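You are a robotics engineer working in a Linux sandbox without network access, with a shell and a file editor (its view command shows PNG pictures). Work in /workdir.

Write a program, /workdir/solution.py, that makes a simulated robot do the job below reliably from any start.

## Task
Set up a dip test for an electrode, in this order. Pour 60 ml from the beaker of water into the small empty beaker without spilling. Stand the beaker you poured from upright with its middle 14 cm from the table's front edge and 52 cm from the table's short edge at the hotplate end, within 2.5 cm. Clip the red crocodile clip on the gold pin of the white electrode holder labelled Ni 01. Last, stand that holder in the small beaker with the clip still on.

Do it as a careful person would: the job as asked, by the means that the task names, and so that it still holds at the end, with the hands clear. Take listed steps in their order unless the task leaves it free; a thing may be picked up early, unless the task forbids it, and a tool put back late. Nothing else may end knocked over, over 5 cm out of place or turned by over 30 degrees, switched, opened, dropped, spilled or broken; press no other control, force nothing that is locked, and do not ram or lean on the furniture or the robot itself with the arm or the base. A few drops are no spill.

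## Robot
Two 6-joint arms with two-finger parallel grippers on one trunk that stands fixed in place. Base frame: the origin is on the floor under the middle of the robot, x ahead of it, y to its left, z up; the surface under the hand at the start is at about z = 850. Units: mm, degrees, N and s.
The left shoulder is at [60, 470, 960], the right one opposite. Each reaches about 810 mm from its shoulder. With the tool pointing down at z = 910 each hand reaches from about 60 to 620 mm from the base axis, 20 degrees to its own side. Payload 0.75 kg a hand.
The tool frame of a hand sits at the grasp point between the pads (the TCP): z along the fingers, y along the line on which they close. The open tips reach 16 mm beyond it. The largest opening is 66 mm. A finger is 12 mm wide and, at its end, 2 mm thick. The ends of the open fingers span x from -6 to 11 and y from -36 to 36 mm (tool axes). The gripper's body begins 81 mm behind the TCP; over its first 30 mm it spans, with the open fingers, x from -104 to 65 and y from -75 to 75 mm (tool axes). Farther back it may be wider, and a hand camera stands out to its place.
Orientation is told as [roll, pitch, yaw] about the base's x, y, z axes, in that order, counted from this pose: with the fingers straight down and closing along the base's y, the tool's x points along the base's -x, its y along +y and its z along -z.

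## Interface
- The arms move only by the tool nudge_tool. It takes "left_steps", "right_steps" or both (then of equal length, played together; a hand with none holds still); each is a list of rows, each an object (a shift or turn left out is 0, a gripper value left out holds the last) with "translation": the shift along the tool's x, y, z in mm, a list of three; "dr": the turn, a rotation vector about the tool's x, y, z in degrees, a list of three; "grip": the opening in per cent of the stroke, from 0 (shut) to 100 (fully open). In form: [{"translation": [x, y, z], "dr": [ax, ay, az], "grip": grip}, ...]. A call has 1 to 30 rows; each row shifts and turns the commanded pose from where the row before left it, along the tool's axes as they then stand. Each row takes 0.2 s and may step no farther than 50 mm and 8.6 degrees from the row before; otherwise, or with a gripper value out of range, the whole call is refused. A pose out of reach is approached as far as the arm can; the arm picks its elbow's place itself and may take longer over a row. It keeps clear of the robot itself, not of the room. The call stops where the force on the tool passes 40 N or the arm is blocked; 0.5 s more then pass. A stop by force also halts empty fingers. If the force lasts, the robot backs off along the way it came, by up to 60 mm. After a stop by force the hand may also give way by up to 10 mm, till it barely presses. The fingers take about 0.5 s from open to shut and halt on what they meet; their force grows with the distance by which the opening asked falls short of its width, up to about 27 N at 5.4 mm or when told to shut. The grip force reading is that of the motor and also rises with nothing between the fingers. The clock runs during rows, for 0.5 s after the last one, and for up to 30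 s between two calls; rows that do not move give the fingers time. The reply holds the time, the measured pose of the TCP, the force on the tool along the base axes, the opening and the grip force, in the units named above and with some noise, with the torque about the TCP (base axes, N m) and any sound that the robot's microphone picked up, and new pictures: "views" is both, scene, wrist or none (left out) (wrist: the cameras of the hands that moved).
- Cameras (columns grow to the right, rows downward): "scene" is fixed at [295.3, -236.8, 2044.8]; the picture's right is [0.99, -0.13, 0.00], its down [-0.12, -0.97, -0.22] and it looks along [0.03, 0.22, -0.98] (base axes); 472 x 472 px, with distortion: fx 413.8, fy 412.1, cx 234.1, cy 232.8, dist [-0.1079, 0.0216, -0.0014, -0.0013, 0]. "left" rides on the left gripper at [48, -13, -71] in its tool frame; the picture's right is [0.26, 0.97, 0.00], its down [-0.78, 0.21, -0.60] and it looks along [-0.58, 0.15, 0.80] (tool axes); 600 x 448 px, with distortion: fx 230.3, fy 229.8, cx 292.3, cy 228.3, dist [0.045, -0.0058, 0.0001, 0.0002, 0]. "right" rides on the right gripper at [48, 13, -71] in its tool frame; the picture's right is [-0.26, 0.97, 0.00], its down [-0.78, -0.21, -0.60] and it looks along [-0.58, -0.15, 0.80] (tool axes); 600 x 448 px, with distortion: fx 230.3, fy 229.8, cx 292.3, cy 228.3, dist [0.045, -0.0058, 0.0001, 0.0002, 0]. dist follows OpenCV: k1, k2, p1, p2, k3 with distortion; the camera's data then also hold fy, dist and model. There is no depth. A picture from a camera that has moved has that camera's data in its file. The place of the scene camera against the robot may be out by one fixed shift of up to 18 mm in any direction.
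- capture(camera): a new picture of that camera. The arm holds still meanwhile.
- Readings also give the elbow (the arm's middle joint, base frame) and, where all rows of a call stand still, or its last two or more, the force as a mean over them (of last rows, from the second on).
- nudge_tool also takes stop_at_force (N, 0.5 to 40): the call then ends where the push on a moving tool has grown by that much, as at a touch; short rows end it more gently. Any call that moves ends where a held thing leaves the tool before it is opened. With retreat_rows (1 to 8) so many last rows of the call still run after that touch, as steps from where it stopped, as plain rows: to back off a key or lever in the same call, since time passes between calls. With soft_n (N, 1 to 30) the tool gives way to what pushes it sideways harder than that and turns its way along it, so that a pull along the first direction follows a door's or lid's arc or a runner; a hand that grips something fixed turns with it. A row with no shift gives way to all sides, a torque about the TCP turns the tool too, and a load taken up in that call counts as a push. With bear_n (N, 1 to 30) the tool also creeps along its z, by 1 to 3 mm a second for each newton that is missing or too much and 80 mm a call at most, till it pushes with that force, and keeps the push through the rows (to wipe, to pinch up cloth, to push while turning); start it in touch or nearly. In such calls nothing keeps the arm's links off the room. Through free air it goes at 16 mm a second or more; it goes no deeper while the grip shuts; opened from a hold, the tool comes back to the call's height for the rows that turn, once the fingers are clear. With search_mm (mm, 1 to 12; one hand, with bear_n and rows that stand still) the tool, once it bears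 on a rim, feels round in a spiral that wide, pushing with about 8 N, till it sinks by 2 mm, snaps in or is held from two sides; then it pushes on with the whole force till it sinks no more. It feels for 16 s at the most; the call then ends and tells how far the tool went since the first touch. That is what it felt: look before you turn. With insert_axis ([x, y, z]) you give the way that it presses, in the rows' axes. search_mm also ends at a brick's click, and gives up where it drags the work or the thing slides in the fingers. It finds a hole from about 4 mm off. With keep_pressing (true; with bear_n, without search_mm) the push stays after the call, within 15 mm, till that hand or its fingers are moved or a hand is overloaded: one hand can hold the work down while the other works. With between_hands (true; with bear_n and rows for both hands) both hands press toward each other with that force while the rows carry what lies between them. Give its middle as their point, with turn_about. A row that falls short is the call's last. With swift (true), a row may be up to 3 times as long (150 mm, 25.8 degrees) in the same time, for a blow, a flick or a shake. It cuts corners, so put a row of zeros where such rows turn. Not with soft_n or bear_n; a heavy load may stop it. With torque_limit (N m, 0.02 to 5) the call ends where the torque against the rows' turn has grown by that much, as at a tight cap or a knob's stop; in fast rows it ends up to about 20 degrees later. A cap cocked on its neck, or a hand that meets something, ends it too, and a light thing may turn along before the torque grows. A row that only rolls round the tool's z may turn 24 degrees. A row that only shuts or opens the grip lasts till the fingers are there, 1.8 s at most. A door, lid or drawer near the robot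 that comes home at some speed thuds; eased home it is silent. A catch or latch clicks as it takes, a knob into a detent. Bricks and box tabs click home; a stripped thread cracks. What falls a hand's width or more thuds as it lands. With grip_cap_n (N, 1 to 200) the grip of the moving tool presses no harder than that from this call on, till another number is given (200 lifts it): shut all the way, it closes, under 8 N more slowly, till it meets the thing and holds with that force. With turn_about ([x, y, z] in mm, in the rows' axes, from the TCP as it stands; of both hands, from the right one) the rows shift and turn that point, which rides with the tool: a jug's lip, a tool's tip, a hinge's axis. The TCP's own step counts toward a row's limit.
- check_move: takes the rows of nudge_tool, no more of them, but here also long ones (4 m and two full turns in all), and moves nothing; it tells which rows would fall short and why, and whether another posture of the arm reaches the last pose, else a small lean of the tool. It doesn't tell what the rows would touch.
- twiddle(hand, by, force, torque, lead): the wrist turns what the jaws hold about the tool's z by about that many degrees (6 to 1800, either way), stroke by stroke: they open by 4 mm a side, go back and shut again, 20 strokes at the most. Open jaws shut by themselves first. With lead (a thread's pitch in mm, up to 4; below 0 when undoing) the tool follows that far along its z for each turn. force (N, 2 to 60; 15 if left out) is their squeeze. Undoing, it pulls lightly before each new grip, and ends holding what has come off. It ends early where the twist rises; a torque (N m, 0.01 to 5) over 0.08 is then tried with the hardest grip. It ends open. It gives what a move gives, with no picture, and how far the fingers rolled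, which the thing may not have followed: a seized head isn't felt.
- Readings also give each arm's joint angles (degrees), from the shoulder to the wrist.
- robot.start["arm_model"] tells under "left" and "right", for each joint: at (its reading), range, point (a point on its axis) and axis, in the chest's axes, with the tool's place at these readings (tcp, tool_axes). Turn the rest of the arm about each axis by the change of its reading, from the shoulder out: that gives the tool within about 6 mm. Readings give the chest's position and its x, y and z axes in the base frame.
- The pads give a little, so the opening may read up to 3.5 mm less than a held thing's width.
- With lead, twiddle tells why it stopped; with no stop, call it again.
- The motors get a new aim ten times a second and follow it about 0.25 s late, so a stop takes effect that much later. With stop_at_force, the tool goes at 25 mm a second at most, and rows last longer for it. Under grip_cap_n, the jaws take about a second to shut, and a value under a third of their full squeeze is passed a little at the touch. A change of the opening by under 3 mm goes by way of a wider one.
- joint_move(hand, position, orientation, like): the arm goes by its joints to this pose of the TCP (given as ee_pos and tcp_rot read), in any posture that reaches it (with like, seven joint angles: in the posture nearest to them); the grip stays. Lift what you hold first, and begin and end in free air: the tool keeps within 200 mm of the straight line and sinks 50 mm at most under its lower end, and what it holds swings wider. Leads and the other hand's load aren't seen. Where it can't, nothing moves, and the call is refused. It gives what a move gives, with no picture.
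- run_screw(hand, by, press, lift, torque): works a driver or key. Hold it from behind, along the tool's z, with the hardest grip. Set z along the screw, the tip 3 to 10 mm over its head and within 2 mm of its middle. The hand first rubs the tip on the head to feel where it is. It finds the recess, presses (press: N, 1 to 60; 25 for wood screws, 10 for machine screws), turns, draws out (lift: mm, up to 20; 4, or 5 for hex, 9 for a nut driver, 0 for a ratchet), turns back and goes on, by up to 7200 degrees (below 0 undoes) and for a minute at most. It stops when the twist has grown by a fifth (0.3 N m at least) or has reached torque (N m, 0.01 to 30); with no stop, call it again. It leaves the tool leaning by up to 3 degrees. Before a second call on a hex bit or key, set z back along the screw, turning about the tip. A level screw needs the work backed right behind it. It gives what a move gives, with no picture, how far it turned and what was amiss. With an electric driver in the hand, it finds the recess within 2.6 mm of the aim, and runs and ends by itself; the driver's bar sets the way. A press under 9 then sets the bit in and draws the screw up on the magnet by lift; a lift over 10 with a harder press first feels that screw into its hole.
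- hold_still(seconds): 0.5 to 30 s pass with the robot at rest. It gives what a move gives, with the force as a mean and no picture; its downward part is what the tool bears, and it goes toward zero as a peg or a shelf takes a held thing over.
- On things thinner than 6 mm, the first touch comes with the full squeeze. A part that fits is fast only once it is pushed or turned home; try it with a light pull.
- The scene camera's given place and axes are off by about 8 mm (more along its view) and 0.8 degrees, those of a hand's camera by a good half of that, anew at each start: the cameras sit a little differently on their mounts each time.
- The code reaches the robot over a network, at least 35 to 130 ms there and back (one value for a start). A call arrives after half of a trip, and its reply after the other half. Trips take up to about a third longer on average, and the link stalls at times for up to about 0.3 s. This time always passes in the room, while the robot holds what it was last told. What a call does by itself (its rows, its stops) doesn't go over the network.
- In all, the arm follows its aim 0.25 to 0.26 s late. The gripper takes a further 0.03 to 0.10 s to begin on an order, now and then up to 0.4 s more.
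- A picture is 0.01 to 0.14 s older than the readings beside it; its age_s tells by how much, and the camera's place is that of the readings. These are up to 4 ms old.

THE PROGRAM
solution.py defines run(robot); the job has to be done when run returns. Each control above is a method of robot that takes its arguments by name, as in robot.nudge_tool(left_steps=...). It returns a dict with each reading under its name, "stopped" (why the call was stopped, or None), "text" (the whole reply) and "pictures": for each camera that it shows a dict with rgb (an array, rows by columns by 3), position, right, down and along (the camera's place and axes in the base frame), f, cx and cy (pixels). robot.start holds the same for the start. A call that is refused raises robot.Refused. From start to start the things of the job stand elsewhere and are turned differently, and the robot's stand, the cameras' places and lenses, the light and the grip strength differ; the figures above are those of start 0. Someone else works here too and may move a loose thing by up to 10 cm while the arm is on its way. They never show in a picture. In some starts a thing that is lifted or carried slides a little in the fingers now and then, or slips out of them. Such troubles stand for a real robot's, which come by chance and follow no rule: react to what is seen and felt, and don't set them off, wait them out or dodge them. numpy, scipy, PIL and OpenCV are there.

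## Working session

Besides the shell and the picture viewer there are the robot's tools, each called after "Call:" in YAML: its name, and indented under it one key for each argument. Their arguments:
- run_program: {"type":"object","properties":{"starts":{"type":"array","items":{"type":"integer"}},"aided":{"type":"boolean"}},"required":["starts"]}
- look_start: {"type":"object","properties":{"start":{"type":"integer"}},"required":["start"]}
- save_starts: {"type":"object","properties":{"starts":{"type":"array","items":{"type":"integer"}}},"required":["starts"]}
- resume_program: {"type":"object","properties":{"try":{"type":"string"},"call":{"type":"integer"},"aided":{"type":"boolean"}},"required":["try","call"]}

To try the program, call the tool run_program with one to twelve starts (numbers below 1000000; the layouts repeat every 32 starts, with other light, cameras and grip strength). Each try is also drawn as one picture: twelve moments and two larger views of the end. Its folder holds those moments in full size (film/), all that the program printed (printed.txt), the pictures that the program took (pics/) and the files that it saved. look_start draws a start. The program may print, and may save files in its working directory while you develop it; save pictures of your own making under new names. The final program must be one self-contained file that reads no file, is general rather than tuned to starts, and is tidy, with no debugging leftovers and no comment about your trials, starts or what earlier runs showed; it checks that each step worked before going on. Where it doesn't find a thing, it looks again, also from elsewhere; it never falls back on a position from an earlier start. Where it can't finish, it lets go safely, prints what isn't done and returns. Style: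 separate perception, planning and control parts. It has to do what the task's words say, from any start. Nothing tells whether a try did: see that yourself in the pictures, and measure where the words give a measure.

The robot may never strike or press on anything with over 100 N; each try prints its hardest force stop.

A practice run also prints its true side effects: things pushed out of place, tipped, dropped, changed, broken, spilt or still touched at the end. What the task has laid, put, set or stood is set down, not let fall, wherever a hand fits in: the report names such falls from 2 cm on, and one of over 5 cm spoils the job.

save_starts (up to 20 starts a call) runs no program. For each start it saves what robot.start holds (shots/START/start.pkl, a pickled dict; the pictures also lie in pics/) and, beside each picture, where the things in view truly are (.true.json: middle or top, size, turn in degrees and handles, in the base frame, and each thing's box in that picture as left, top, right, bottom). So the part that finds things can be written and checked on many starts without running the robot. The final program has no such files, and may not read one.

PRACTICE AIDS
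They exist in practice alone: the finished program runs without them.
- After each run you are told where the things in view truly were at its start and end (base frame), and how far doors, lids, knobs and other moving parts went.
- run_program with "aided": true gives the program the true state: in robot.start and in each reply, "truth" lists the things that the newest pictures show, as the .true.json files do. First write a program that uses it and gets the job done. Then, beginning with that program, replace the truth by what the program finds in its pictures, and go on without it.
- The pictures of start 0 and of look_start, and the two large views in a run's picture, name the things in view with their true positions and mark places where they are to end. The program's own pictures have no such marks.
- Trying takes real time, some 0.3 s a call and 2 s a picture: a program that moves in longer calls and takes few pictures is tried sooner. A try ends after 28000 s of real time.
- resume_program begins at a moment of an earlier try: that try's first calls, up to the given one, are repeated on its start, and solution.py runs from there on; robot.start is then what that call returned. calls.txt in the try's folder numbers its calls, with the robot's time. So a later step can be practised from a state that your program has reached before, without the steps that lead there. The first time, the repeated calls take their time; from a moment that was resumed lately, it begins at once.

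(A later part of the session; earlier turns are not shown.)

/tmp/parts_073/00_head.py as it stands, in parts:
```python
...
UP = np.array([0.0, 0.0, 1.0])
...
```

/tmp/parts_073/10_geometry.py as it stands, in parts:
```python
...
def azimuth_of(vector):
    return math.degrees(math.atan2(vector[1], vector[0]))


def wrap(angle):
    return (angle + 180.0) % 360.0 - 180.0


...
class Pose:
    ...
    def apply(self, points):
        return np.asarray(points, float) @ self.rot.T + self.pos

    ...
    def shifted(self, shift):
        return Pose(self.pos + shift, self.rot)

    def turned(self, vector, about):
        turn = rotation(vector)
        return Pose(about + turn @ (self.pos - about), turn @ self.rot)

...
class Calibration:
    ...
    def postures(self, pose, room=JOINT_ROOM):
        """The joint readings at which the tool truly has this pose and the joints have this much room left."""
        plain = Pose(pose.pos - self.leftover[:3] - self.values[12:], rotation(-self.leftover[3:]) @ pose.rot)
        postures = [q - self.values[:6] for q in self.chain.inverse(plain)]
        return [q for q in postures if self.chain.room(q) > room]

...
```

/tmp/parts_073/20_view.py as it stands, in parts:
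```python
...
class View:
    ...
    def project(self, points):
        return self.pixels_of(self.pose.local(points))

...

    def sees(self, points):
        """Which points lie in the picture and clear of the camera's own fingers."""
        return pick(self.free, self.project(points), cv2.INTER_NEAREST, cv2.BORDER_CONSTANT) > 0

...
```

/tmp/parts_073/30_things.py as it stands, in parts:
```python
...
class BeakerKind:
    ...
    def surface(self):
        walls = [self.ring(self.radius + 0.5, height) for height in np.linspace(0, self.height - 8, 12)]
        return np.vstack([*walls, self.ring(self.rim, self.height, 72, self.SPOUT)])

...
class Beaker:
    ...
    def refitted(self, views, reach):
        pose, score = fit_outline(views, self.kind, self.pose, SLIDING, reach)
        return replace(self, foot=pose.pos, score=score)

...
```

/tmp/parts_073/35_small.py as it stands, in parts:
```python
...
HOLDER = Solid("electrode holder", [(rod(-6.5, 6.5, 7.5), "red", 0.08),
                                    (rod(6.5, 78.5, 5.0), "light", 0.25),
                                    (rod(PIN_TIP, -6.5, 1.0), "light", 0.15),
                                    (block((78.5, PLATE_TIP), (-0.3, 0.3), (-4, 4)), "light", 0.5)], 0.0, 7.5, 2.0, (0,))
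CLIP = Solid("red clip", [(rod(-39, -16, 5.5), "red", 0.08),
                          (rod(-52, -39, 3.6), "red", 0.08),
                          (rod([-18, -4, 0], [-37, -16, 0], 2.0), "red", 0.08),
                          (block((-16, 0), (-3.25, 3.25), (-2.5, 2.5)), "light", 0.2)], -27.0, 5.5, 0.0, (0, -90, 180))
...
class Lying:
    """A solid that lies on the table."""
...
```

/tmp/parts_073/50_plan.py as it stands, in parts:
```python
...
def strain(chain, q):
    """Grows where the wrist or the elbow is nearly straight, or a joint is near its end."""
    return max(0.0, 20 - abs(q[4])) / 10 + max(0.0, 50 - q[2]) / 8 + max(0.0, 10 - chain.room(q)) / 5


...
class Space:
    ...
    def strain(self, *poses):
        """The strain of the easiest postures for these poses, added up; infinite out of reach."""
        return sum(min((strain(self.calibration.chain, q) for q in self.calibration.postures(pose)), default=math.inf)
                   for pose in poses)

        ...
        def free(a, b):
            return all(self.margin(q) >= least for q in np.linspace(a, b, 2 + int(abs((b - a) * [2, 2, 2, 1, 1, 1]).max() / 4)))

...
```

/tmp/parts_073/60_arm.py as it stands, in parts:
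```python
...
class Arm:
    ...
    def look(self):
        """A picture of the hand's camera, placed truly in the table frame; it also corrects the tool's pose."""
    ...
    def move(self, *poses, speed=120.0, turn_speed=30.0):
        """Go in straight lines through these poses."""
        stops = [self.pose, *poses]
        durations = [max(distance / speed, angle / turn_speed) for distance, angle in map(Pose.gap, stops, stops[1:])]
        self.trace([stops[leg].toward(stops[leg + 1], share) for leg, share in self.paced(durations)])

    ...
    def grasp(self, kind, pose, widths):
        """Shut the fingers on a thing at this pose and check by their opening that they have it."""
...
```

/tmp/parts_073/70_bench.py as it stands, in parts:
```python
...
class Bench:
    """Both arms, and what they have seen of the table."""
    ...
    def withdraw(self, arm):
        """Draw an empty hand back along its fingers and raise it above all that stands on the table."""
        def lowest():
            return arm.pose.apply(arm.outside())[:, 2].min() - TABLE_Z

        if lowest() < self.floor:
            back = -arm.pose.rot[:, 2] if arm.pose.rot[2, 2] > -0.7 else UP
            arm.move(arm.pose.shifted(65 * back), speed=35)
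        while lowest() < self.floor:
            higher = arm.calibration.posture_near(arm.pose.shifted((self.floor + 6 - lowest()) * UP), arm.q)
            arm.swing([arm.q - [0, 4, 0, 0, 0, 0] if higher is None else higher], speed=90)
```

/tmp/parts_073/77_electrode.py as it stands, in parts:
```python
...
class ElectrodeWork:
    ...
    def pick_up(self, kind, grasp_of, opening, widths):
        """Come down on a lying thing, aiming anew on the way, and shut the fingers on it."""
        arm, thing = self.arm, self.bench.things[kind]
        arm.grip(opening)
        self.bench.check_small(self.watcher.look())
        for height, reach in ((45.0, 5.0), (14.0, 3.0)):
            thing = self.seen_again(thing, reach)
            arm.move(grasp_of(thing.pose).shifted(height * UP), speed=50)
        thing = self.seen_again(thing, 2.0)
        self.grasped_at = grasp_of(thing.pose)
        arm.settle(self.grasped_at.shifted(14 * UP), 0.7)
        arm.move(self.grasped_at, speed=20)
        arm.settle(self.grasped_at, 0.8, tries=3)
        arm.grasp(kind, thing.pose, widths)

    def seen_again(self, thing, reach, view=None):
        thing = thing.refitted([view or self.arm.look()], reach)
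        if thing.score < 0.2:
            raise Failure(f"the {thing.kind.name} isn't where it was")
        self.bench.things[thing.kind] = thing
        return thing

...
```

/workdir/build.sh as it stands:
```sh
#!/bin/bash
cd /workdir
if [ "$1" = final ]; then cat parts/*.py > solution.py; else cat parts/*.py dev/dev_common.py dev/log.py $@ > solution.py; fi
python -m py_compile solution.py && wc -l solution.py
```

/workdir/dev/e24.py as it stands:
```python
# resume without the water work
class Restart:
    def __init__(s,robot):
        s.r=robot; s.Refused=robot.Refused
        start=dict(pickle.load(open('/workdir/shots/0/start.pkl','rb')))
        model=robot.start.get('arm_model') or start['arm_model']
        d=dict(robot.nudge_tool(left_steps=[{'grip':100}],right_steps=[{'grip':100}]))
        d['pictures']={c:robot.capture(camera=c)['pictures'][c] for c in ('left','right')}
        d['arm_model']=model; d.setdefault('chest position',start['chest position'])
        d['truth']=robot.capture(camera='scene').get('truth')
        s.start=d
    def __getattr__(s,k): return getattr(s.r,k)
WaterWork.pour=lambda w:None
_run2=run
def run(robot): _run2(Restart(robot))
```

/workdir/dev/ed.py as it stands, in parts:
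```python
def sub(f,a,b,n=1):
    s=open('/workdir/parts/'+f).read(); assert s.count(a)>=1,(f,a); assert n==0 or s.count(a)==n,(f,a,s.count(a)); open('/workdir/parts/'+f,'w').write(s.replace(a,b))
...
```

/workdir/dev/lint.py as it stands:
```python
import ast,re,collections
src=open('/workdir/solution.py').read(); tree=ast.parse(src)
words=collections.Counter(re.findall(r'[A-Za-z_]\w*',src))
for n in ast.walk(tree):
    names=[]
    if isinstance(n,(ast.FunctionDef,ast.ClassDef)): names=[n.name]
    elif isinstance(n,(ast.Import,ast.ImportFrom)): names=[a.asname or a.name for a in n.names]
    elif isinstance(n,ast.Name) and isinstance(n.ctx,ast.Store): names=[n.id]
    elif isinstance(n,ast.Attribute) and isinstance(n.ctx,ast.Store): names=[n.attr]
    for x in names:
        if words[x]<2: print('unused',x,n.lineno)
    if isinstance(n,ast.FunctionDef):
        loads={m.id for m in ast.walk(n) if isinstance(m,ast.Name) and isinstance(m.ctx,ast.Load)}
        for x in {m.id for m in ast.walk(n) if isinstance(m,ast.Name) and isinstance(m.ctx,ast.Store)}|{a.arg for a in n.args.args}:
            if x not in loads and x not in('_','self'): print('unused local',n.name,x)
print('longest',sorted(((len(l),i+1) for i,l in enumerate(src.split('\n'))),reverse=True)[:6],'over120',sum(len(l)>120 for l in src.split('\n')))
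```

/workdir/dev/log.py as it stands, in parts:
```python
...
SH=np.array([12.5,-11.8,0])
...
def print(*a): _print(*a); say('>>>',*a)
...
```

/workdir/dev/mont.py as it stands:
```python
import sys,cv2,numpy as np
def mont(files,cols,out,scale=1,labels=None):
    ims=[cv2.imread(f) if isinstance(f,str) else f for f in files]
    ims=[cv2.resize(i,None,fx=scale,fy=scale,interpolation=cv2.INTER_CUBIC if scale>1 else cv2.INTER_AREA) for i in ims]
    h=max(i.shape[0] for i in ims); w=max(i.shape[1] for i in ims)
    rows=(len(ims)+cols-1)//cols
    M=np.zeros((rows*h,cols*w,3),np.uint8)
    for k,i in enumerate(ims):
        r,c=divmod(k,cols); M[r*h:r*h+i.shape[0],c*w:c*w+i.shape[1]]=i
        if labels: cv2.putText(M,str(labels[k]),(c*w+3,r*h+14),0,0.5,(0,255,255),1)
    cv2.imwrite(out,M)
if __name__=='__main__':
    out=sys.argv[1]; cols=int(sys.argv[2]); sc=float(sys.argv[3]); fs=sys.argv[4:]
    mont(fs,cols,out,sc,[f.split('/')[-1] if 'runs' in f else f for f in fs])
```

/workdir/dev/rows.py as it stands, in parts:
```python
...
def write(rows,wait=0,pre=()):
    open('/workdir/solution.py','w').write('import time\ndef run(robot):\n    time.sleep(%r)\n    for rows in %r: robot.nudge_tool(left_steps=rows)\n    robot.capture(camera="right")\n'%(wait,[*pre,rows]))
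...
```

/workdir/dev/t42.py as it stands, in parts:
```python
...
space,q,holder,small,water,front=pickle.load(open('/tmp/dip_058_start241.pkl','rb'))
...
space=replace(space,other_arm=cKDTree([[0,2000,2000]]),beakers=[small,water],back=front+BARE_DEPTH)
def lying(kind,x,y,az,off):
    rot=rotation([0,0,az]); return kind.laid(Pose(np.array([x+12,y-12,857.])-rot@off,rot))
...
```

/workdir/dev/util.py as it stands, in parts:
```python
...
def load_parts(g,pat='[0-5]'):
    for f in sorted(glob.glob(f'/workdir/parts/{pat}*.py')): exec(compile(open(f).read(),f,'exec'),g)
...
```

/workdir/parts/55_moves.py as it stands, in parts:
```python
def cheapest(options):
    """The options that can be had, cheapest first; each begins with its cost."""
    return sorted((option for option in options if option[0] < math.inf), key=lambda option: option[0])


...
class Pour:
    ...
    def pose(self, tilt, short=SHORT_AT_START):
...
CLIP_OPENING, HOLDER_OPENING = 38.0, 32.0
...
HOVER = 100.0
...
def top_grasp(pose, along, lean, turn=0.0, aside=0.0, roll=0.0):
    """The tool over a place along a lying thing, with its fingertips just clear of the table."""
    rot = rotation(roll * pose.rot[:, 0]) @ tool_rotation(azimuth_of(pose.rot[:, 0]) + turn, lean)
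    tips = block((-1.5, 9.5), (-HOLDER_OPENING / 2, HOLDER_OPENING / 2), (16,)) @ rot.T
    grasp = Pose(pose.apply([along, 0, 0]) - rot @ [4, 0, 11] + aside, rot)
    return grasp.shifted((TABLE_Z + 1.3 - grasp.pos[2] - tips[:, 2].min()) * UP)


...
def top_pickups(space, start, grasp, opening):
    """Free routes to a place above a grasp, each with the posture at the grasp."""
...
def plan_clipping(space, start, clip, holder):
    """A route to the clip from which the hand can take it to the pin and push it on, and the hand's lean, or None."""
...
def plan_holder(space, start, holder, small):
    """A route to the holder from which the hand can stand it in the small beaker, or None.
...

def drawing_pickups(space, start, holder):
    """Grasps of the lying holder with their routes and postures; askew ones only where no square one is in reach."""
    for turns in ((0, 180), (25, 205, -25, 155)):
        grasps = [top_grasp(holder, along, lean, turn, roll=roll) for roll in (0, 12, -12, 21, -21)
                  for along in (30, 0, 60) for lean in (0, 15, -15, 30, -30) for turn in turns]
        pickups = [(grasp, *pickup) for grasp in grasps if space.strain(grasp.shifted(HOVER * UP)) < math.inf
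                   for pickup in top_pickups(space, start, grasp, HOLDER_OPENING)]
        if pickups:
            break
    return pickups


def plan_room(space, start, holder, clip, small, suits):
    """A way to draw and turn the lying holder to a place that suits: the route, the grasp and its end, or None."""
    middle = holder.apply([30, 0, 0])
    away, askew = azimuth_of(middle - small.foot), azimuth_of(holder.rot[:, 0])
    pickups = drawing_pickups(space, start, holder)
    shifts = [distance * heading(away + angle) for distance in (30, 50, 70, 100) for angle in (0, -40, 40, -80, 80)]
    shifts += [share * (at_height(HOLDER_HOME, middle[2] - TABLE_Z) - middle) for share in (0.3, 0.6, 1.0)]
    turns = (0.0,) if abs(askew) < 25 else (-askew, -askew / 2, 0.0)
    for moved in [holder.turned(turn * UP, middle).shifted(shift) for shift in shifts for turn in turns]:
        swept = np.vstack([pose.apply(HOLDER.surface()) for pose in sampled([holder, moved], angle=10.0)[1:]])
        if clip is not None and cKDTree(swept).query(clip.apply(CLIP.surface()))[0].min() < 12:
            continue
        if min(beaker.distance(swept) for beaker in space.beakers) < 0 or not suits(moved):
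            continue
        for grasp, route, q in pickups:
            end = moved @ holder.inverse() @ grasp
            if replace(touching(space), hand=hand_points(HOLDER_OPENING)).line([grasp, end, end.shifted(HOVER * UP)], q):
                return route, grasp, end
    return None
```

```bash
cd /workdir && sed -n 22,36p parts/20_view.py && python - <<'E'
import sys; sys.path.insert(0,'dev')
from ed import sub
sub('20_view.py','''    def sees(self, points):
''','''    def frames(self, points):
        """Which points lie within the picture's borders."""
        pixels = self.project(points)
        return ((pixels >= 0) & (pixels < self.free.shape[::-1])).all(-1)

    def sees(self, points):
''')
sub('77_electrode.py','''            thing = self.seen_again(thing, reach)
            arm.move(grasp_of''','''            thing = self.aimed_at(thing, reach)
            arm.move(grasp_of''')
sub('77_electrode.py','''        thing = self.seen_again(thing, 2.0)
''','''        thing = self.aimed_at(thing, 2.0)
''')
sub('77_electrode.py','''    def seen_again(self, thing, reach, view=None):
        thing = thing.refitted([view or self.arm.look()], reach)
''','''    def aimed_at(self, thing, reach):
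        """A lying thing measured anew, unless the leaning hand's camera looks past it."""
        view = self.arm.look()
        return self.seen_again(thing, reach, view) if view.frames(thing.pose.apply(thing.kind.surface())).mean() > 0.5 else thing

    def seen_again(self, thing, reach, view):
        thing = thing.refitted([view], reach)
''')
sub('55_moves.py','for lean in (0, 15, -15, 30, -30) for turn in turns]','for lean in (0, -15, 15, -30, 30) for turn in turns]')
E
cat >> dev/e24.py <<'E'
_survey=Bench.survey
def survey(b):
    _survey(b); b.things[CLIP]=Lying(CLIP,CLIP.lying(np.array([280,-43,0])+SH,0))
Bench.survey=survey
E
cat > /tmp/t45.py <<'E'
import sys,pickle,glob; sys.path.insert(0,'/workdir/dev')
from util import *
load_parts(globals(),'[0-9]')
print(open('/workdir/dev/util.py').read()[:1500])
E
python /tmp/t45.py; ./build.sh dev/e24.py
```

```text
        """Pixels of points in the camera's own frame; far outside for those it can't see."""
        depth = np.maximum(local[..., 2], 1e-6)
        x, y = local[..., 0] / depth, local[..., 1] / depth
        unseen = x * x + y * y > 3.2
        r2 = np.minimum(x * x + y * y, 3.2)
        k1, k2, p1, p2, k3 = self.dist
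        gain = 1 + r2 * (k1 + r2 * (k2 + r2 * k3))
        bent = np.stack([x * gain + 2 * p1 * x * y + p2 * (r2 + 2 * x * x),
                         y * gain + p1 * (r2 + 2 * y * y) + 2 * p2 * x * y], -1)
        return np.where(unseen[..., None], -1000.0, bent * self.focal + self.centre)

    def project(self, points):
        return self.pixels_of(self.pose.local(points))

    def local_rays(self, pixels):
import json,cv2,numpy as np,sys
np.set_printoptions(precision=2,suppress=True,linewidth=170)
def loadpic(f):
    p=json.load(open(f.replace('.png','.json'))); p['rgb']=cv2.imread(f)[:,:,::-1].copy(); return p
import glob,pickle,time
def load_parts(g,pat='[0-5]'):
    for f in sorted(glob.glob(f'/workdir/parts/{pat}*.py')): exec(compile(open(f).read(),f,'exec'),g)
def load_views(run,g):
    out=[]
    for d in pickle.load(open(f'/workdir/runs/{run}/views.pkl','rb')):
        rgb=cv2.imdecode(d['png'],1)
        v=g['View'](dict(rgb=rgb,position=d['pos'],right=d['rot'][:,0],down=d['rot'][:,1],along=d['rot'][:,2],f=d['focal'][0],fy=d['focal'][1],cx=d['centre'][0],cy=d['centre'][1],dist=d['dist']))
        v.free=np.unpackbits(d['free'])[:v.grey.size].reshape(v.grey.shape).copy(); v.tag=d['tag']; v.d=d; v.anchored=d['anchored']
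        v.tool=g['Pose'](*d['tool']) if d['tool'] else None
        out.append(v)
    return out
def top(v,c,half,step,h,tick=5):
    ticks=np.arange(-half,half+step/2,step); x,y=np.meshgrid(c[0]+ticks,c[1]+ticks,indexing='ij')
    P=np.stack([x,y,np.full_like(x,850+h)],-1); im=v.sample(v.rgb[:,:,::-1].copy(),P).copy()
    for ax in (0,1):
      for t in np.arange(np.ceil((c[ax]-half)/tick)*tick,c[ax]+half,tick):
        i=int(round((t-c[ax]+half)/step))
        cv2.line(im,*(((0,i),(6,i)) if ax==0 else ((i,0),(i,6))),(0,255,255),1)
        if t%(2*tick)==0: cv2.putText(im,'%d'%t,(8,i+4) if ax==0 else (i-14,18),0,.38,(0,255,255),1)
    return im
def overla
2424 solution.py
```

Call:
resume_program:
  try: "073_start287"
  call: 152
  aided: true

```text
start 287: the program ran to its end; ended at 476 s after 133 calls; force stops 5, the hardest at 40 N; side effects: none; picture: runs/076_start287/film.png
truly, at the start (base frame, mm): rinse beaker middle [402.0, 236.0, 892.0], turned 33.0 degrees; small beaker middle [386.0, 24.0, 886.0], turned -68.0 degrees; optical table front edge top [325.0, 130.0, 850.0], turned -90.0 degrees; red crocodile clip middle [471.0, -121.0, 855.0], turned 0.0 degrees; electrode holder middle [391.0, -40.0, 856.0], turned -90.0 degrees; red lead middle [545.0, -312.0, 852.0]
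truly, at the end (base frame, mm): small beaker middle [343.0, 64.0, 886.0], turned -68.0 degrees; red crocodile clip middle [280.0, -48.0, 856.0], turned -95.0 degrees; electrode holder middle [585.0, -45.0, 856.0], turned -152.0 degrees; paper strip middle [648.0, 32.0, 850.0], its own corners [[618.0, 304.0, 850.0], [619.0, -240.0, 850.0], [677.0, -240.0, 850.0], [676.0, 304.0, 850.0]], 100% lying open; paper strip middle [771.0, 20.0, 850.0], its own corners [[745.0, 292.0, 850.0], [744.0, -252.0, 850.0], [798.0, -252.0, 850.0], [799.0, 292.0, 850.0]], 100% lying open; red lead middle [481.0, -270.0, 852.0]; webcam middle [689.0, -298.0, 909.0], turned -90.0 degrees; electrode holder middle [839.0, 14.0, 870.0], turned 90.0 degrees; electrode holder middle [839.0, 32.0, 870.0], turned 90.0 degrees; electrode holder middle [839.0, 50.0, 870.0], turned 90.0 degrees; electrode holder middle [839.0, 67.0, 870.0], turned -90.0 degrees; electrode holder middle [839.0, 84.0, 870.0], turned -90.0 degrees; electrode holder middle [839.0, 103.0, 870.0], turned 90.0 degrees; green lead middle [863.0, 71.0, 865.0]; electrode holder middle [839.0, 120.0, 870.0], turned -90.0 degrees; electrode holder middle [839.0, 139.0, 870.0], turned 90.0 degrees
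truly, parts that move: heat knob turns from 0 (shut) to 280 (open) degrees: 0 at the start, 0 to 0 on the way, 0 at the end; stirring speed knob turns from 0 (shut) to 280 (open) degrees: 0 at the start, 0 to 0 on the way, 0 at the end; potentiostat power button slides from 0 (shut) to 2 (open) mm: -0 at the start, -0 to -0 on the way, -0 at the end; potentiostat run button slides from 0 (shut) to 2 (open) mm: -0 at the start, -0 to -0 on the way, -0 at the end
he force on the tool passed its limit at 40 N (the readings are from after the stop); the commanded pose is now the measured one None []
Could not clip the red clip on the holder's pin: the right arm was stopped in row 2 (right hand): the force on the tool passed its limit at 40 N (the readings are from after the stop); the commanded pose is now the measured one.
While letting go: the right arm can't reach [564. -41. 983.].
While letting go: the right arm can't reach [564. -41. 983.].
While letting go: the right arm can't reach [564. -41. 983.].
  !! 97 stopped in row 6 (right hand): the force on the tool passed its limit at 40 N (the readings are from after the stop); the commanded pose is now the measured one None []
Could not clip the red clip on the holder's pin: the right arm was stopped in row 6 (right hand): the force on the tool passed its limit at 40 N (the readings are from after the stop); the commanded pose is now the measured one.
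While letting go: the right arm can't reach [571. -40. 970.].
While letting go: the right arm can't reach [571. -40. 970.].
While letting go: the right arm can't reach [571. -40. 970.].
  !! 113 stopped in row 6 (right hand): the force on the tool passed its limit at 40 N (the readings are from after the stop); the commanded pose is now the measured one None []
Could not clip the red clip on the holder's pin: the right arm was stopped in row 6 (right hand): the force on the tool passed its limit at 40 N (the readings are from after the stop); the commanded pose is now the measured one.
While letting go: the right arm can't reach [572. -38. 978.].
While letting go: the right arm can't reach [572. -38. 978.].
While letting go: the right arm can't reach [572. -38. 978.].
  !! 129 stopped in row 6 (right hand): the force on the tool passed its limit at 40 N (the readings are from after the stop); the commanded pose is now the measured one None []
Could not clip the red clip on the holder's pin: the right arm was stopped in row 6 (right hand): the force on the tool passed its limit at 40 N (the readings are from after the stop); the commanded pose is now the measured one.
While letting go: the right arm can't reach [571. -39. 981.].
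While letting go: the right arm can't reach [571. -39. 981.].
While letting go: the right arm can't reach [571. -39. 981.].
Not done: clip the red clip on the holder's pin; stand the holder in the small beaker; see that the beaker is still at its place; take the hands back.
calls 129 views 51
```

```bash
cd /workdir; cut -c1-200 runs/076_start287/log.txt | sed -n 8,40p; python - <<'E'
import sys,pickle,cv2; sys.path.insert(0,'dev')
import numpy as np
from mont import mont
V=pickle.load(open('runs/076_start287/views.pkl','rb'))
R=pickle.load(open('runs/076_start287/rec.pkl','rb'))
for i in range(42,66):
    k,d=R[i]; print(i,k,d.get('right_ee_pos'),d.get('right_tcp_rot'),d.get('right_wrist_force'),d.get('right_joint angles'),d.get('right_grip_width'),(d.get('stopped') or '')[:20])
ids=[i for i,v in enumerate(V) if v['tag'].startswith('r') and 42<v['n']<70][:6]
print([(i,V[i]['n'],V[i]['tag']) for i in ids])
mont([cv2.imdecode(V[i]['png'],1)[:,:,::-1].copy() for i in ids],3,'view/a.png',0.85,ids)
E
```

```text
[26]   refit attempt/stand/locate v11 holes 205 0.36 by [ 0.6 -0.2] err [ 0.8 -0.6  0. ] tilt 0.0/0 az 0/30.0
[28]   spout 30 lead 0.116
[30]   spout 28 lead 0.079
[30]   water beaker of water v13 92.6 tilt 0
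[30]   refit stand/locate/examine v13 holes 227 0.45 by [-0.4 -0.5] err [-0.  -0.7  0. ] tilt 0.0/0 az 28/30.0
[30] located left beaker of water 0.35 err [ 0.4 -0.2  0. ] tilt 0.0/0 az 28/30.0 ml 92.6
[36]   refit clip_on/locate_holder/locate v15 holes 139 0.39 by [0.3 1. ] err [ 0.9 -0.9 -0.6] tilt 88.0/88 az 125/-138.0
[36] located right electrode holder 0.39 err [ 0.9 -0.9 -0.6] tilt 88.0/88 az 125/-138.0 
[38]   clip on pin 0.3s 0.04 [-12.6   3.6  -1.2]
[40]   refit attempt/clip_on/locate v17 holes 92 0.33 by [ 0.2 -1.3] err [ 0.8  0.1 -0.5] tilt 90.0/90 az -4/-95.0
[40] located right red clip 0.33 err [ 0.8  0.1 -0.5] tilt 90.0/90 az -4/-95.0 
[41]   refit clip_on/watched_small/small_stays v18 holes 132 0.21 by [ 0.4 -0.5] err [ 0.7 -2.  -0.5] tilt 0.0/0 az 0/-68.0
[41] plan_room 2.0s []
[44]   refit pick_up/check_small/small_stays v19 holes 133 0.27 by [ 0.2 -0.6] err [ 0.5 -2.2 -0.5] tilt 0.0/0 az 0/-68.0
[59] grasped electrode holder 7.3 [ 54.9 -22.2 -13.5]
[60] >>>   !! 60 stopped in row 4 (right hand): the held thing left the tool; the commanded pose is now the measured one None []
[60] >>> Could not clip the red clip on the holder's pin: the right arm was stopped in row 4 (right hand): the held thing left the tool; the commanded pose is now the measured one.
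[70]   refit clip_on/locate_holder/locate v24 holes 162 0.39 by [-6.2 -2.3] err [ 0.6 -0.9  0.4] tilt 88.0/88 az 114/-152.0
[70] located right electrode holder 0.39 err [ 0.6 -0.9  0.4] tilt 88.0/88 az 114/-152.0 
[72]   clip on pin 0.3s 0.04 [-15.5  -4.7  -1.3]
[74]   refit attempt/clip_on/locate v26 holes 92 0.33 by [-0.2  0.1] err [ 0.7  0.2 -0.5] tilt 90.0/90 az -4/-95.0
[74] located right red clip 0.33 err [ 0.7  0.2 -0.5] tilt 90.0/90 az -4/-95.0 
[75]   refit clip_on/watched_small/small_stays v27 holes 133 0.22 by [ 0.5 -0.5] err [ 0.8 -2.1 -0.5] tilt 0.0/0 az 0/-68.0
[75] plan_room 2.2s []
[78]   refit pick_up/check_small/small_stays v28 holes 139 0.27 by [ 0.4 -0.4] err [ 0.7 -1.9 -0.5] tilt 0.0/0 az 0/-68.0
[80] >>>   !! 80 stopped in row 5 (right hand): the force on the tool passed its limit at 40 N (the readings are from after the stop); the commanded pose is now the measured one None []
[80] >>> Could not clip the red clip on the holder's pin: the right arm was stopped in row 5 (right hand): the force on the tool passed its limit at 40 N (the readings are from after the stop); the co
[80] >>> While letting go: the right arm can't reach [568. -35. 978.].
[80] >>> While letting go: the right arm can't reach [568. -35. 978.].
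[80] >>> While letting go: the right arm can't reach [568. -35. 978.].
[81] >>>   !! 81 stopped in row 2 (right hand): the force on the tool passed its limit at 40 N (the readings are from after the stop); the commanded pose is now the measured one None []
[81] >>> Could not clip the red clip on the holder's pin: the right arm was stopped in row 2 (right hand): the force on the tool passed its limit at 40 N (the readings are from after the stop); the co
[81] >>> While letting go: the right arm can't reach [564. -41. 983.].
42 nudge_tool [568.3, -31.6, 977.9] [-24.0, -37.1, 114.2] [-27.6, -18.0, -4.3] [32.5, 50.2, 0.0, 36.5, 32.7, 64.0, -80.5] 65.8 
43 nudge_tool [569.7, -30.3, 980.1] [-24.3, -37.4, 114.1] [-22.8, -13.8, -3.2] [32.5, 50.5, 0.0, 35.8, 32.9, 64.0, -80.1] 31.8 
44 capture None None None None None 
45 capture None None None None None 
46 nudge_tool [571.4, -30.0, 925.9] [-24.8, -37.5, 114.5] [4.1, 2.8, 6.1] [32.4, 51.2, 0.0, 44.9, 36.4, 55.6, -87.0] 31.8 
47 capture None None None None None 
48 nudge_tool [571.5, -31.1, 893.2] [-24.7, -38.0, 114.5] [5.8, 4.0, 5.9] [32.1, 52.7, 0.0, 48.5, 39.4, 51.8, -91.3] 31.8 
49 capture None None None None None 
50 nudge_tool [569.7, -30.0, 888.8] [-24.2, -38.0, 114.4] [-26.7, -16.6, 0.1] [32.3, 53.1, 0.0, 48.5, 39.4, 51.9, -91.3] 31.8 
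51 nudge_tool [571.5, -29.0, 897.3] [-24.4, -37.8, 114.5] [-18.0, -11.4, -3.1] [32.3, 53.1, 0.0, 46.7, 38.4, 53.0, -90.0] 31.8 
52 nudge_tool [572.2, -30.2, 892.5] [-24.7, -37.5, 114.6] [18.0, 12.5, 0.5] [32.3, 53.1, 0.0, 47.7, 38.5, 52.1, -90.7] 31.8 
53 nudge_tool [571.0, -31.3, 887.0] [-24.2, -37.4, 114.1] [21.5, 12.5, 0.5] [32.3, 53.1, 0.0, 48.5, 38.6, 51.6, -90.8] 31.8 
54 nudge_tool [570.5, -31.4, 887.2] [-23.9, -37.7, 114.0] [14.6, 9.4, -2.1] [32.2, 53.1, 0.0, 48.5, 38.9, 51.8, -90.9] 31.8 
55 nudge_tool [569.2, -30.2, 886.9] [-24.1, -37.5, 114.5] [19.4, 11.2, -1.2] [32.4, 53.1, 0.0, 48.6, 38.9, 51.8, -91.2] 31.8 
56 nudge_tool [568.9, -30.8, 875.6] [-23.7, -37.7, 113.8] [-6.8, -5.0, 6.2] [32.4, 53.7, 0.0, 49.6, 39.6, 50.6, -91.9] 31.9 
57 nudge_tool [570.3, -30.7, 875.9] [-24.1, -37.7, 113.8] [-13.9, -8.8, 7.5] [32.3, 53.8, 0.0, 49.6, 39.8, 50.2, -92.1] 32.0 
58 nudge_tool [571.1, -30.0, 875.6] [-24.9, -37.9, 114.8] [-0.1, 0.3, 7.0] [32.3, 53.9, 0.0, 49.5, 40.5, 50.0, -93.3] 7.5 
59 nudge_tool [571.2, -29.9, 875.7] [-24.9, -37.9, 114.8] [0.0, 0.8, 8.1] [32.3, 53.9, 0.0, 49.5, 40.5, 49.9, -93.3] 7.3 
60 nudge_tool [571.2, -30.0, 882.3] [-25.0, -37.7, 113.8] [-23.8, -14.0, -0.4] [32.5, 52.9, 0.0, 50.2, 39.6, 49.4, -91.7] 0.0 stopped in row 4 (ri
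61 nudge_tool [571.2, -30.0, 882.6] [-25.0, -37.8, 113.8] [-2.9, -1.4, -0.3] [32.5, 52.9, 0.0, 50.1, 39.6, 49.5, -91.7] 38.0 
62 nudge_tool [571.2, -29.9, 882.6] [-25.0, -37.8, 113.8] [-3.1, -1.0, 0.7] [32.5, 52.9, 0.0, 50.1, 39.6, 49.5, -91.7] 38.0 
63 nudge_tool [571.3, -29.8, 951.8] [-26.1, -38.1, 114.8] [-4.6, -1.4, -9.7] [32.4, 49.3, 0.0, 44.1, 35.9, 56.6, -85.4] 38.0 
64 nudge_tool [571.3, -29.5, 979.6] [-26.5, -38.1, 115.1] [-3.6, -1.9, -9.1] [32.4, 48.9, 0.0, 39.6, 34.4, 60.4, -82.3] 38.0 
65 nudge_tool [311.5, -415.2, 1077.6] [1.7, -12.7, 20.1] [11.0, 3.4, 6.1] [9.1, -27.2, 0.0, 113.7, 4.1, 81.4, -11.4] 38.0 
[(20, 45, 'r:draw_holder/pick_up/aimed_at'), (21, 47, 'r:draw_holder/pick_up/aimed_at'), (22, 49, 'r:draw_holder/pick_up/aimed_at')]
```

View /workdir/view/a.png

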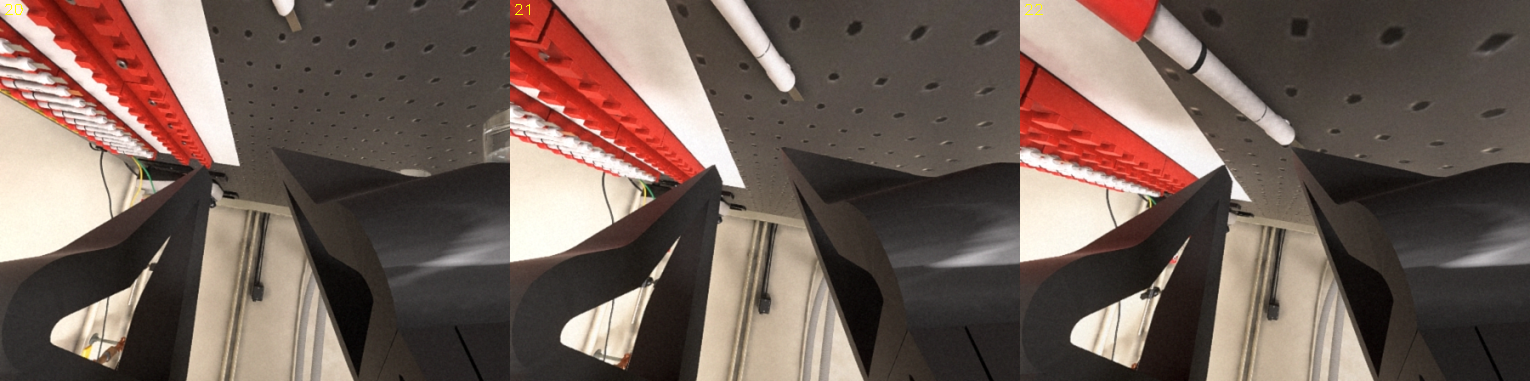

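```bash
cd /workdir && grep -n "def cheapest" -A5 parts/*.py && python - <<'E'
import sys,re; sys.path.insert(0,'dev')
from ed import sub
s=open('parts/55_moves.py').read()
a=s.index('def drawing_pickups'); b=s.index('def plan_room')
s=s[:a]+'''def drawing_pickups(space, start, holder):
    """Grasps of the lying holder with their routes and postures. Askew ones, which reach farther, come before strained ones."""
    square = product((0, 12, -12, 21, -21), (30, 0, 60), (0, -15, 15, -30, 30), (0, 180))
    askew = product((0, 12, -12), (30, 0, 60), (-45, 45, -30, 30), (40, 220, -40, 140))
    grasps = [top_grasp(holder, along, lean, turn, roll=roll) for roll, along, lean, turn in (*square, *askew)]
    return [(grasp, *pickup) for _, grasp in cheapest((max(1.0, space.strain(grasp.shifted(HOVER * UP))), grasp) for grasp in grasps)
            for pickup in top_pickups(space, start, grasp, HOLDER_OPENING)]


'''+s[b:]
open('parts/55_moves.py','w').write(s)
sub('55_moves.py','''    for moved in [holder.turned(turn * UP, middle).shifted(shift) for shift in shifts for turn in turns]:
''','''    places = [holder.turned(turn * UP, middle).shifted(shift) for shift in shifts for turn in turns]
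    for moved in sorted(places, key=lambda place: space.strain(top_grasp(place, 0, 0)) > 1):
''')
sub('70_bench.py','''        if lowest() < self.floor:
            back = -arm.pose.rot[:, 2] if arm.pose.rot[2, 2] > -0.7 else UP
            arm.move(arm.pose.shifted(65 * back), speed=35)
''','''        drawn_back = arm.pose.shifted(65 * (-arm.pose.rot[:, 2] if arm.pose.rot[2, 2] > -0.7 else UP))
        if lowest() < self.floor and arm.calibration.postures(drawn_back, room=-4.5):
            arm.move(drawn_back, speed=35)
''')
E
cat > /tmp/t44.py <<'E'
import sys; sys.path.insert(0,'/workdir/dev')
exec(open('/workdir/dev/t42.py').read().split("if __name__")[0])
def trial(x,y,az):
    h=lying(HOLDER,x,y,az,[32.5,0,0])
    def suits(place): return plan_holder(space,q,place,small) and plan_clipping(space,q,clip,place)
    t=time.time()
    if suits(h): return 'direct'
    r=plan_room(space,q,h,clip,small,suits)
    if r is None: return '-- %.0fs'%(time.time()-t)
    g=r[1]; skew=wrap(2*(azimuth_of(g.rot[:,1])-90-az))/2
    return '%s el%.0f sk%.0f ro%.0f tilt%.0f %.0fs'%((r[2].pos-r[1].pos)[:2].round(),r[0][-1][2],skew,math.degrees(math.asin(g.rot[2,1])),math.degrees(math.acos(-g.rot[2,2])),time.time()-t)
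x,y=int(sys.argv[1]),int(sys.argv[2])
print(x,y,' || '.join('%d: %s'%(az,trial(x,y,az)) for az in map(int,sys.argv[3:])))
E
for p in "586 -45 124 -48 114 -90" "560 20 -48 0 90" "520 -45 -48 -90" "380 -10 0 20"; do (python /tmp/t44.py $p | tail -1) & done; wait
```

```text
parts/55_moves.py:3:def cheapest(options):
parts/55_moves.py-4-    """The options that can be had, cheapest first; each begins with its cost."""
parts/55_moves.py-5-    return sorted((option for option in options if option[0] < math.inf), key=lambda option: option[0])
parts/55_moves.py-6-
parts/55_moves.py-7-
parts/55_moves.py-8-def touching(space, gap=6.0):
560 20 -48: [-107. -117.] el40 sk-41 ro-9 tilt53 1s || 0: [-102.  -95.] el46 sk-1 ro21 tilt36 2s || 90: [-131.  -57.] el43 sk1 ro-21 tilt36 2s
586 -45 124: [  19. -114.] el31 sk-40 ro0 tilt45 3s || -48: [-22. -99.] el37 sk40 ro9 tilt39 2s || 114: [  15. -116.] el43 sk-40 ro0 tilt45 2s || -90: [-134.  -86.] el56 sk-40 ro0 tilt45 2s
520 -45 -48: [ -7. -26.] el46 sk-1 ro21 tilt21 8s || -90: [19. -6.] el43 sk-1 ro-21 tilt21 4s
380 -10 0: [ 13. -27.] el59 sk-0 ro12 tilt12 12s || 20: direct
```

```bash
cd /workdir && python - <<'E'
import sys,re; sys.path.insert(0,'dev')
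from ed import sub
sub('55_moves.py','''    """Grasps of the lying holder with their routes and postures. Askew ones, which reach farther, come before strained ones."""''',
'''    """Grasps of the lying holder with their routes and postures: the square ones, then askew ones that reach farther."""''')
sub('55_moves.py','''    return [(grasp, *pickup) for _, grasp in cheapest((max(1.0, space.strain(grasp.shifted(HOVER * UP))), grasp) for grasp in grasps)
''','''    return [(grasp, *pickup) for grasp in grasps if space.strain(grasp.shifted(HOVER * UP)) < 1.3
''')
E
for p in "586 -45 124 -48 114 -90" "560 20 -48 0 90" "520 -45 -48 -90" "380 -10 0 -30"; do (python /tmp/t44.py $p | tail -1) & done; wait; ./build.sh dev/e24.py
```

```text
560 20 -48: [-107. -117.] el40 sk-41 ro-9 tilt53 1s || 0: [-102.  -95.] el46 sk-1 ro21 tilt36 1s || 90: [-131.  -57.] el43 sk1 ro-21 tilt36 2s
586 -45 124: [-120.  -55.] el46 sk41 ro9 tilt53 2s || -48: [-122.  -78.] el48 sk-41 ro-9 tilt53 1s || 114: [  15. -116.] el43 sk-40 ro0 tilt45 2s || -90: [-134.  -86.] el56 sk-40 ro0 tilt45 2s
520 -45 -48: [ -7. -26.] el46 sk-1 ro21 tilt21 6s || -90: [-38. -63.] el41 sk-1 ro-21 tilt26 3s
380 -10 0: [ 13. -27.] el59 sk-0 ro12 tilt12 10s || -30: [ 13. -25.] el41 sk0 ro0 tilt0 6s
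2422 solution.py
```

Call:
resume_program:
  try: "073_start287"
  call: 152
  aided: true

```text
start 287: the program ran to its end; ended at 720 s after 323 calls; force stops 0; side effects: none; picture: runs/077_start287/film.png
truly, at the start (base frame, mm): rinse beaker middle [402.0, 236.0, 892.0], turned 33.0 degrees; small beaker middle [386.0, 24.0, 886.0], turned -68.0 degrees; optical table front edge top [325.0, 130.0, 850.0], turned -90.0 degrees; red crocodile clip middle [471.0, -121.0, 855.0], turned 0.0 degrees; electrode holder middle [391.0, -40.0, 856.0], turned -90.0 degrees; red lead middle [545.0, -312.0, 852.0]
truly, at the end (base frame, mm): rinse beaker middle [326.0, 227.0, 892.0], turned 30.0 degrees; small beaker middle [343.0, 64.0, 886.0], turned -68.0 degrees; optical table front edge top [325.0, 130.0, 850.0], turned -90.0 degrees; red crocodile clip middle [325.0, 22.0, 970.0], turned 148.0 degrees; electrode holder middle [339.0, 55.0, 905.0], turned -105.0 degrees; notebook middle [330.0, -595.0, 856.0], turned -94.0 degrees; red lead middle [473.0, -209.0, 865.0]; long stir bar middle [550.0, -535.0, 858.0], turned -88.0 degrees; glass dish middle [550.0, -535.0, 856.0], turned -90.0 degrees; marker pen middle [495.0, -650.0, 859.0], turned -84.0 degrees; webcam middle [689.0, -298.0, 909.0], turned -90.0 degrees; stirring speed knob middle [711.0, 457.0, 922.0], turned to 0.0 degrees (shut 0.0, open 280.0); heat knob middle [711.0, 503.0, 922.0], turned to 0.0 degrees (shut 0.0, open 280.0)
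truly, parts that move: heat knob turns from 0 (shut) to 280 (open) degrees: 0 at the start, 0 to 0 on the way, 0 at the end; stirring speed knob turns from 0 (shut) to 280 (open) degrees: 0 at the start, 0 to 0 on the way, 0 at the end; potentiostat power button slides from 0 (shut) to 2 (open) mm: -0 at the start, -0 to -0 on the way, -0 at the end; potentiostat run button slides from 0 (shut) to 2 (open) mm: -0 at the start, -0 to -0 on the way, -0 at the end
Could not clip the red clip on the holder's pin: the right hand missed the electrode holder.
Could not clip the red clip on the holder's pin: the right hand missed the red clip.
  !! 164 stopped in row 13 (right hand): the held thing left the tool; the commanded pose is now the measured one None []
Could not clip the red clip on the holder's pin: the right arm was stopped in row 13 (right hand): the held thing left the tool; the commanded pose is now the measured one.
  !! 201 stopped in row 8 (right hand): the held thing left the tool; the commanded pose is now the measured one None []
Could not clip the red clip on the holder's pin: the right arm was stopped in row 8 (right hand): the held thing left the tool; the commanded pose is now the measured one.
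  !! 250 None snap ['heard: snap']
The dip test is set up.
calls 319 views 94
```

```bash
cd /workdir; ./build.sh final; python dev/lint.py; grep -v "small_stays" runs/077_start287/log.txt | cut -c1-170 | sed -n 14,75p; python - <<'E'
import sys,pickle,cv2; sys.path.insert(0,'dev')
import numpy as np
from mont import mont
V=pickle.load(open('runs/077_start287/views.pkl','rb'))
ids=[i for i,v in enumerate(V) if v['tag'].startswith('r') and 'aimed' in v['tag']][2::3][:8]
print([(i,V[i]['n']) for i in ids])
mont([cv2.imdecode(V[i]['png'],1)[:,:,::-1].copy() for i in ids],4,'view/a.png',0.65,[V[i]['n'] for i in ids])
E
```

```text
2302 solution.py
unused __matmul__ 98
longest [(130, 2160), (130, 1303), (129, 2121), (129, 1566), (129, 872), (128, 1297)] over120 36
[36]   refit clip_on/locate_holder/locate v15 holes 142 0.38 by [0.6 1.2] err [ 0.9 -0.7 -0.6] tilt 88.0/88 az 125/-138.0
[36] located right electrode holder 0.38 err [ 0.9 -0.7 -0.6] tilt 88.0/88 az 125/-138.0 
[38]   clip on pin 0.3s 0.04 [-15.    2.7  -2.9]
[40]   refit attempt/clip_on/locate v17 holes 93 0.33 by [ 0.3 -1.5] err [ 1.  -0.  -0.5] tilt 90.0/90 az -4/-95.0
[40] located right red clip 0.33 err [ 1.  -0.  -0.5] tilt 90.0/90 az -4/-95.0 
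[41] plan_room 1.0s []
[47]   refit pick_up/aimed_at/seen_again v20 holes 0 0.28 by [-1.4  1.2] err [-1.4 -0.1 -0.6] tilt 88.0/88 az 127/-138.0
[49]   refit pick_up/aimed_at/seen_again v21 holes 19 0.35 by [ 0.9 -1.6] err [ 0.6 -0.9 -0.6] tilt 88.0/88 az 125/-138.0
[51]   refit pick_up/aimed_at/seen_again v22 holes 24 0.23 by [ 0.9 -1.8] err [ 1.3 -2.8 -0.6] tilt 88.0/88 az 125/-138.0
[65] >>> Could not clip the red clip on the holder's pin: the right hand missed the electrode holder.
[75]   refit clip_on/locate_holder/locate v24 holes 147 0.08 by [3.5 9.5] err [-6.7 -9.8 -0.6] tilt 88.0/88 az 126/-133.0
[81]   refit clip_on/locate_holder/locate v27 holes 119 0.36 by [-0.1 -0.2] err [ 1.1 -0.8 -0.6] tilt 88.0/88 az 144/-133.0
[81] located right electrode holder 0.36 err [ 1.1 -0.8 -0.6] tilt 88.0/88 az 144/-133.0 
[83]   clip on pin 0.3s 0.02 [-10.9   2.4  -3.6]
[85]   refit attempt/clip_on/locate v29 holes 93 0.32 by [0.1 0.2] err [ 1.1  0.1 -0.5] tilt 90.0/90 az -4/-95.0
[85] located right red clip 0.32 err [ 1.1  0.1 -0.5] tilt 90.0/90 az -4/-95.0 
[86] plan_room 0.6s []
[93]   refit pick_up/aimed_at/seen_again v33 holes 0 0.32 by [-0.2  1.1] err [ 0.9  0.2 -0.6] tilt 88.0/88 az 144/-133.0
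[95]   refit pick_up/aimed_at/seen_again v34 holes 0 0.26 by [-0.5  0.1] err [ 0.6  0.5 -0.6] tilt 88.0/88 az 143/-133.0
[104] grasped electrode holder 16.3 [ 6.7 -1.  13.2]
[113]   refit clip_on/locate_holder/locate v35 holes 116 0.42 by [ 2.6 -1.1] err [-0.3 -1.5 -0.6] tilt 88.0/88 az 86/149.0
[113] located right electrode holder 0.42 err [-0.3 -1.5 -0.6] tilt 88.0/88 az 86/149.0 
[115]   clip on pin 0.2s 0.05 [-10.9   1.9   1.6]
[117]   refit attempt/clip_on/locate v37 holes 120 0.37 by [0.1 0.5] err [ 1.2  0.4 -1.5] tilt 90.0/90 az -3/-94.0
[117] located right red clip 0.37 err [ 1.2  0.4 -1.5] tilt 90.0/90 az -3/-94.0 
[122]   refit pick_up/aimed_at/seen_again v40 holes 109 0.40 by [ 0.  -0.3] err [ 1.2 -0.  -1.5] tilt 90.0/90 az -3/-94.0
[124]   refit pick_up/aimed_at/seen_again v41 holes 70 0.40 by [ 0.2 -0.1] err [ 1.4 -0.3 -1.5] tilt 90.0/90 az -3/-94.0
[126]   refit pick_up/aimed_at/seen_again v42 holes 40 0.36 by [-0. -0.] err [ 1.4 -0.2 -1.5] tilt 90.0/90 az -3/-94.0
[134] >>> Could not clip the red clip on the holder's pin: the right hand missed the red clip.
[142]   refit clip_on/locate_holder/locate v44 holes 141 0.44 by [-0.1  0.4] err [-0.3 -1.1 -0.6] tilt 88.0/88 az 85/149.0
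[142] located right electrode holder 0.44 err [-0.3 -1.1 -0.6] tilt 88.0/88 az 85/149.0 
[144]   clip on pin 0.2s 0.07 [-11.4   1.2   3.5]
[146]   refit attempt/clip_on/locate v46 holes 96 0.32 by [-9.1 -9.7] err [ 0.1 -0.4 -0.5] tilt 90.0/90 az -17/-109.0
[146] located right red clip 0.32 err [ 0.1 -0.4 -0.5] tilt 90.0/90 az -17/-109.0 
[152]   refit pick_up/aimed_at/seen_again v49 holes 109 0.40 by [ 0.5 -0.5] err [ 0.6 -0.4 -0.5] tilt 90.0/90 az -18/-109.0
[154]   refit pick_up/aimed_at/seen_again v50 holes 71 0.39 by [ 0.2 -0.2] err [ 0.7 -0.6 -0.5] tilt 90.0/90 az -18/-109.0
[156]   refit pick_up/aimed_at/seen_again v51 holes 41 0.37 by [-0.4 -0.2] err [ 0.4 -0.6 -0.5] tilt 90.0/90 az -19/-109.0
[163] grasped red clip 17.5 [-25.2   5.2  18.5]
[164] >>>   !! 164 stopped in row 13 (right hand): the held thing left the tool; the commanded pose is now the measured one None []
[164] >>> Could not clip the red clip on the holder's pin: the right arm was stopped in row 13 (right hand): the held thing left the tool; the commanded pose is now the m
[173]   refit clip_on/locate_holder/locate v53 holes 161 0.44 by [-0.1 -0.1] err [-0.4 -1.2 -0.6] tilt 88.0/88 az 85/149.0
[173] located right electrode holder 0.44 err [-0.4 -1.2 -0.6] tilt 88.0/88 az 85/149.0 
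[175]   clip on pin 0.3s 0.07 [-12.    1.4   1.3]
[177]   refit attempt/clip_on/locate v55 holes 119 0.03 by [-4.7 -1.2] err [39.5 -6.8 -0.5] tilt 90.0/90 az 1/-98.0
[183]   refit attempt/clip_on/locate v58 holes 102 0.33 by [-0.3  0.1] err [ 0.4  0.2 -0.5] tilt 90.0/90 az -8/-98.0
[183] located right red clip 0.33 err [ 0.4  0.2 -0.5] tilt 90.0/90 az -8/-98.0 
[188]   refit pick_up/aimed_at/seen_again v61 holes 119 0.40 by [0.4 0. ] err [ 0.8 -0.1 -0.5] tilt 90.0/90 az -8/-98.0
[190]   refit pick_up/aimed_at/seen_again v62 holes 73 0.39 by [ 0.  -0.1] err [ 0.8 -0.2 -0.5] tilt 90.0/90 az -8/-98.0
[192]   refit pick_up/aimed_at/seen_again v63 holes 39 0.37 by [-0.1 -0.1] err [ 0.7 -0.2 -0.5] tilt 90.0/90 az -8/-98.0
[200] grasped red clip 19.2 [-27.    5.1  17.1]
[201] >>>   !! 201 stopped in row 8 (right hand): the held thing left the tool; the commanded pose is now the measured one None []
[201] >>> Could not clip the red clip on the holder's pin: the right arm was stopped in row 8 (right hand): the held thing left the tool; the commanded pose is now the me
[211]   refit clip_on/locate_holder/locate v65 holes 157 0.45 by [ 0.  -0.1] err [-0.3 -1.3 -0.6] tilt 88.0/88 az 85/149.0
[211] located right electrode holder 0.45 err [-0.3 -1.3 -0.6] tilt 88.0/88 az 85/149.0 
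[213]   clip on pin 0.3s 0.07 [-11.3   1.1   3.6]
[215]   refit attempt/clip_on/locate v67 holes 134 0.03 by [ 4.8 -3. ] err [ 42.9 -19.2  -0.5] tilt 90.0/90 az -4/-93.0
[221]   refit attempt/clip_on/locate v70 holes 96 0.32 by [0.4 0.1] err [ 0.4  0.2 -0.5] tilt 90.0/90 az -2/-93.0
[221] located right red clip 0.32 err [ 0.4  0.2 -0.5] tilt 90.0/90 az -2/-93.0 
[226]   refit pick_up/aimed_at/seen_again v73 holes 119 0.41 by [-0.  -0.2] err [ 0.5 -0.  -0.5] tilt 90.0/90 az -2/-93.0
[228]   refit pick_up/aimed_at/seen_again v74 holes 70 0.40 by [ 0.  -0.3] err [ 0.5 -0.3 -0.5] tilt 90.0/90 az -2/-93.0
[230]   refit pick_up/aimed_at/seen_again v75 holes 40 0.38 by [-0.  -0.1] err [ 0.4 -0.3 -0.5] tilt 90.0/90 az -2/-93.0
[234] grasped red clip 17.5 [-26.3   5.8  17.8]
[(22, 51), (34, 95), (42, 126), (51, 156), (63, 192), (75, 230), (86, 272)]
```

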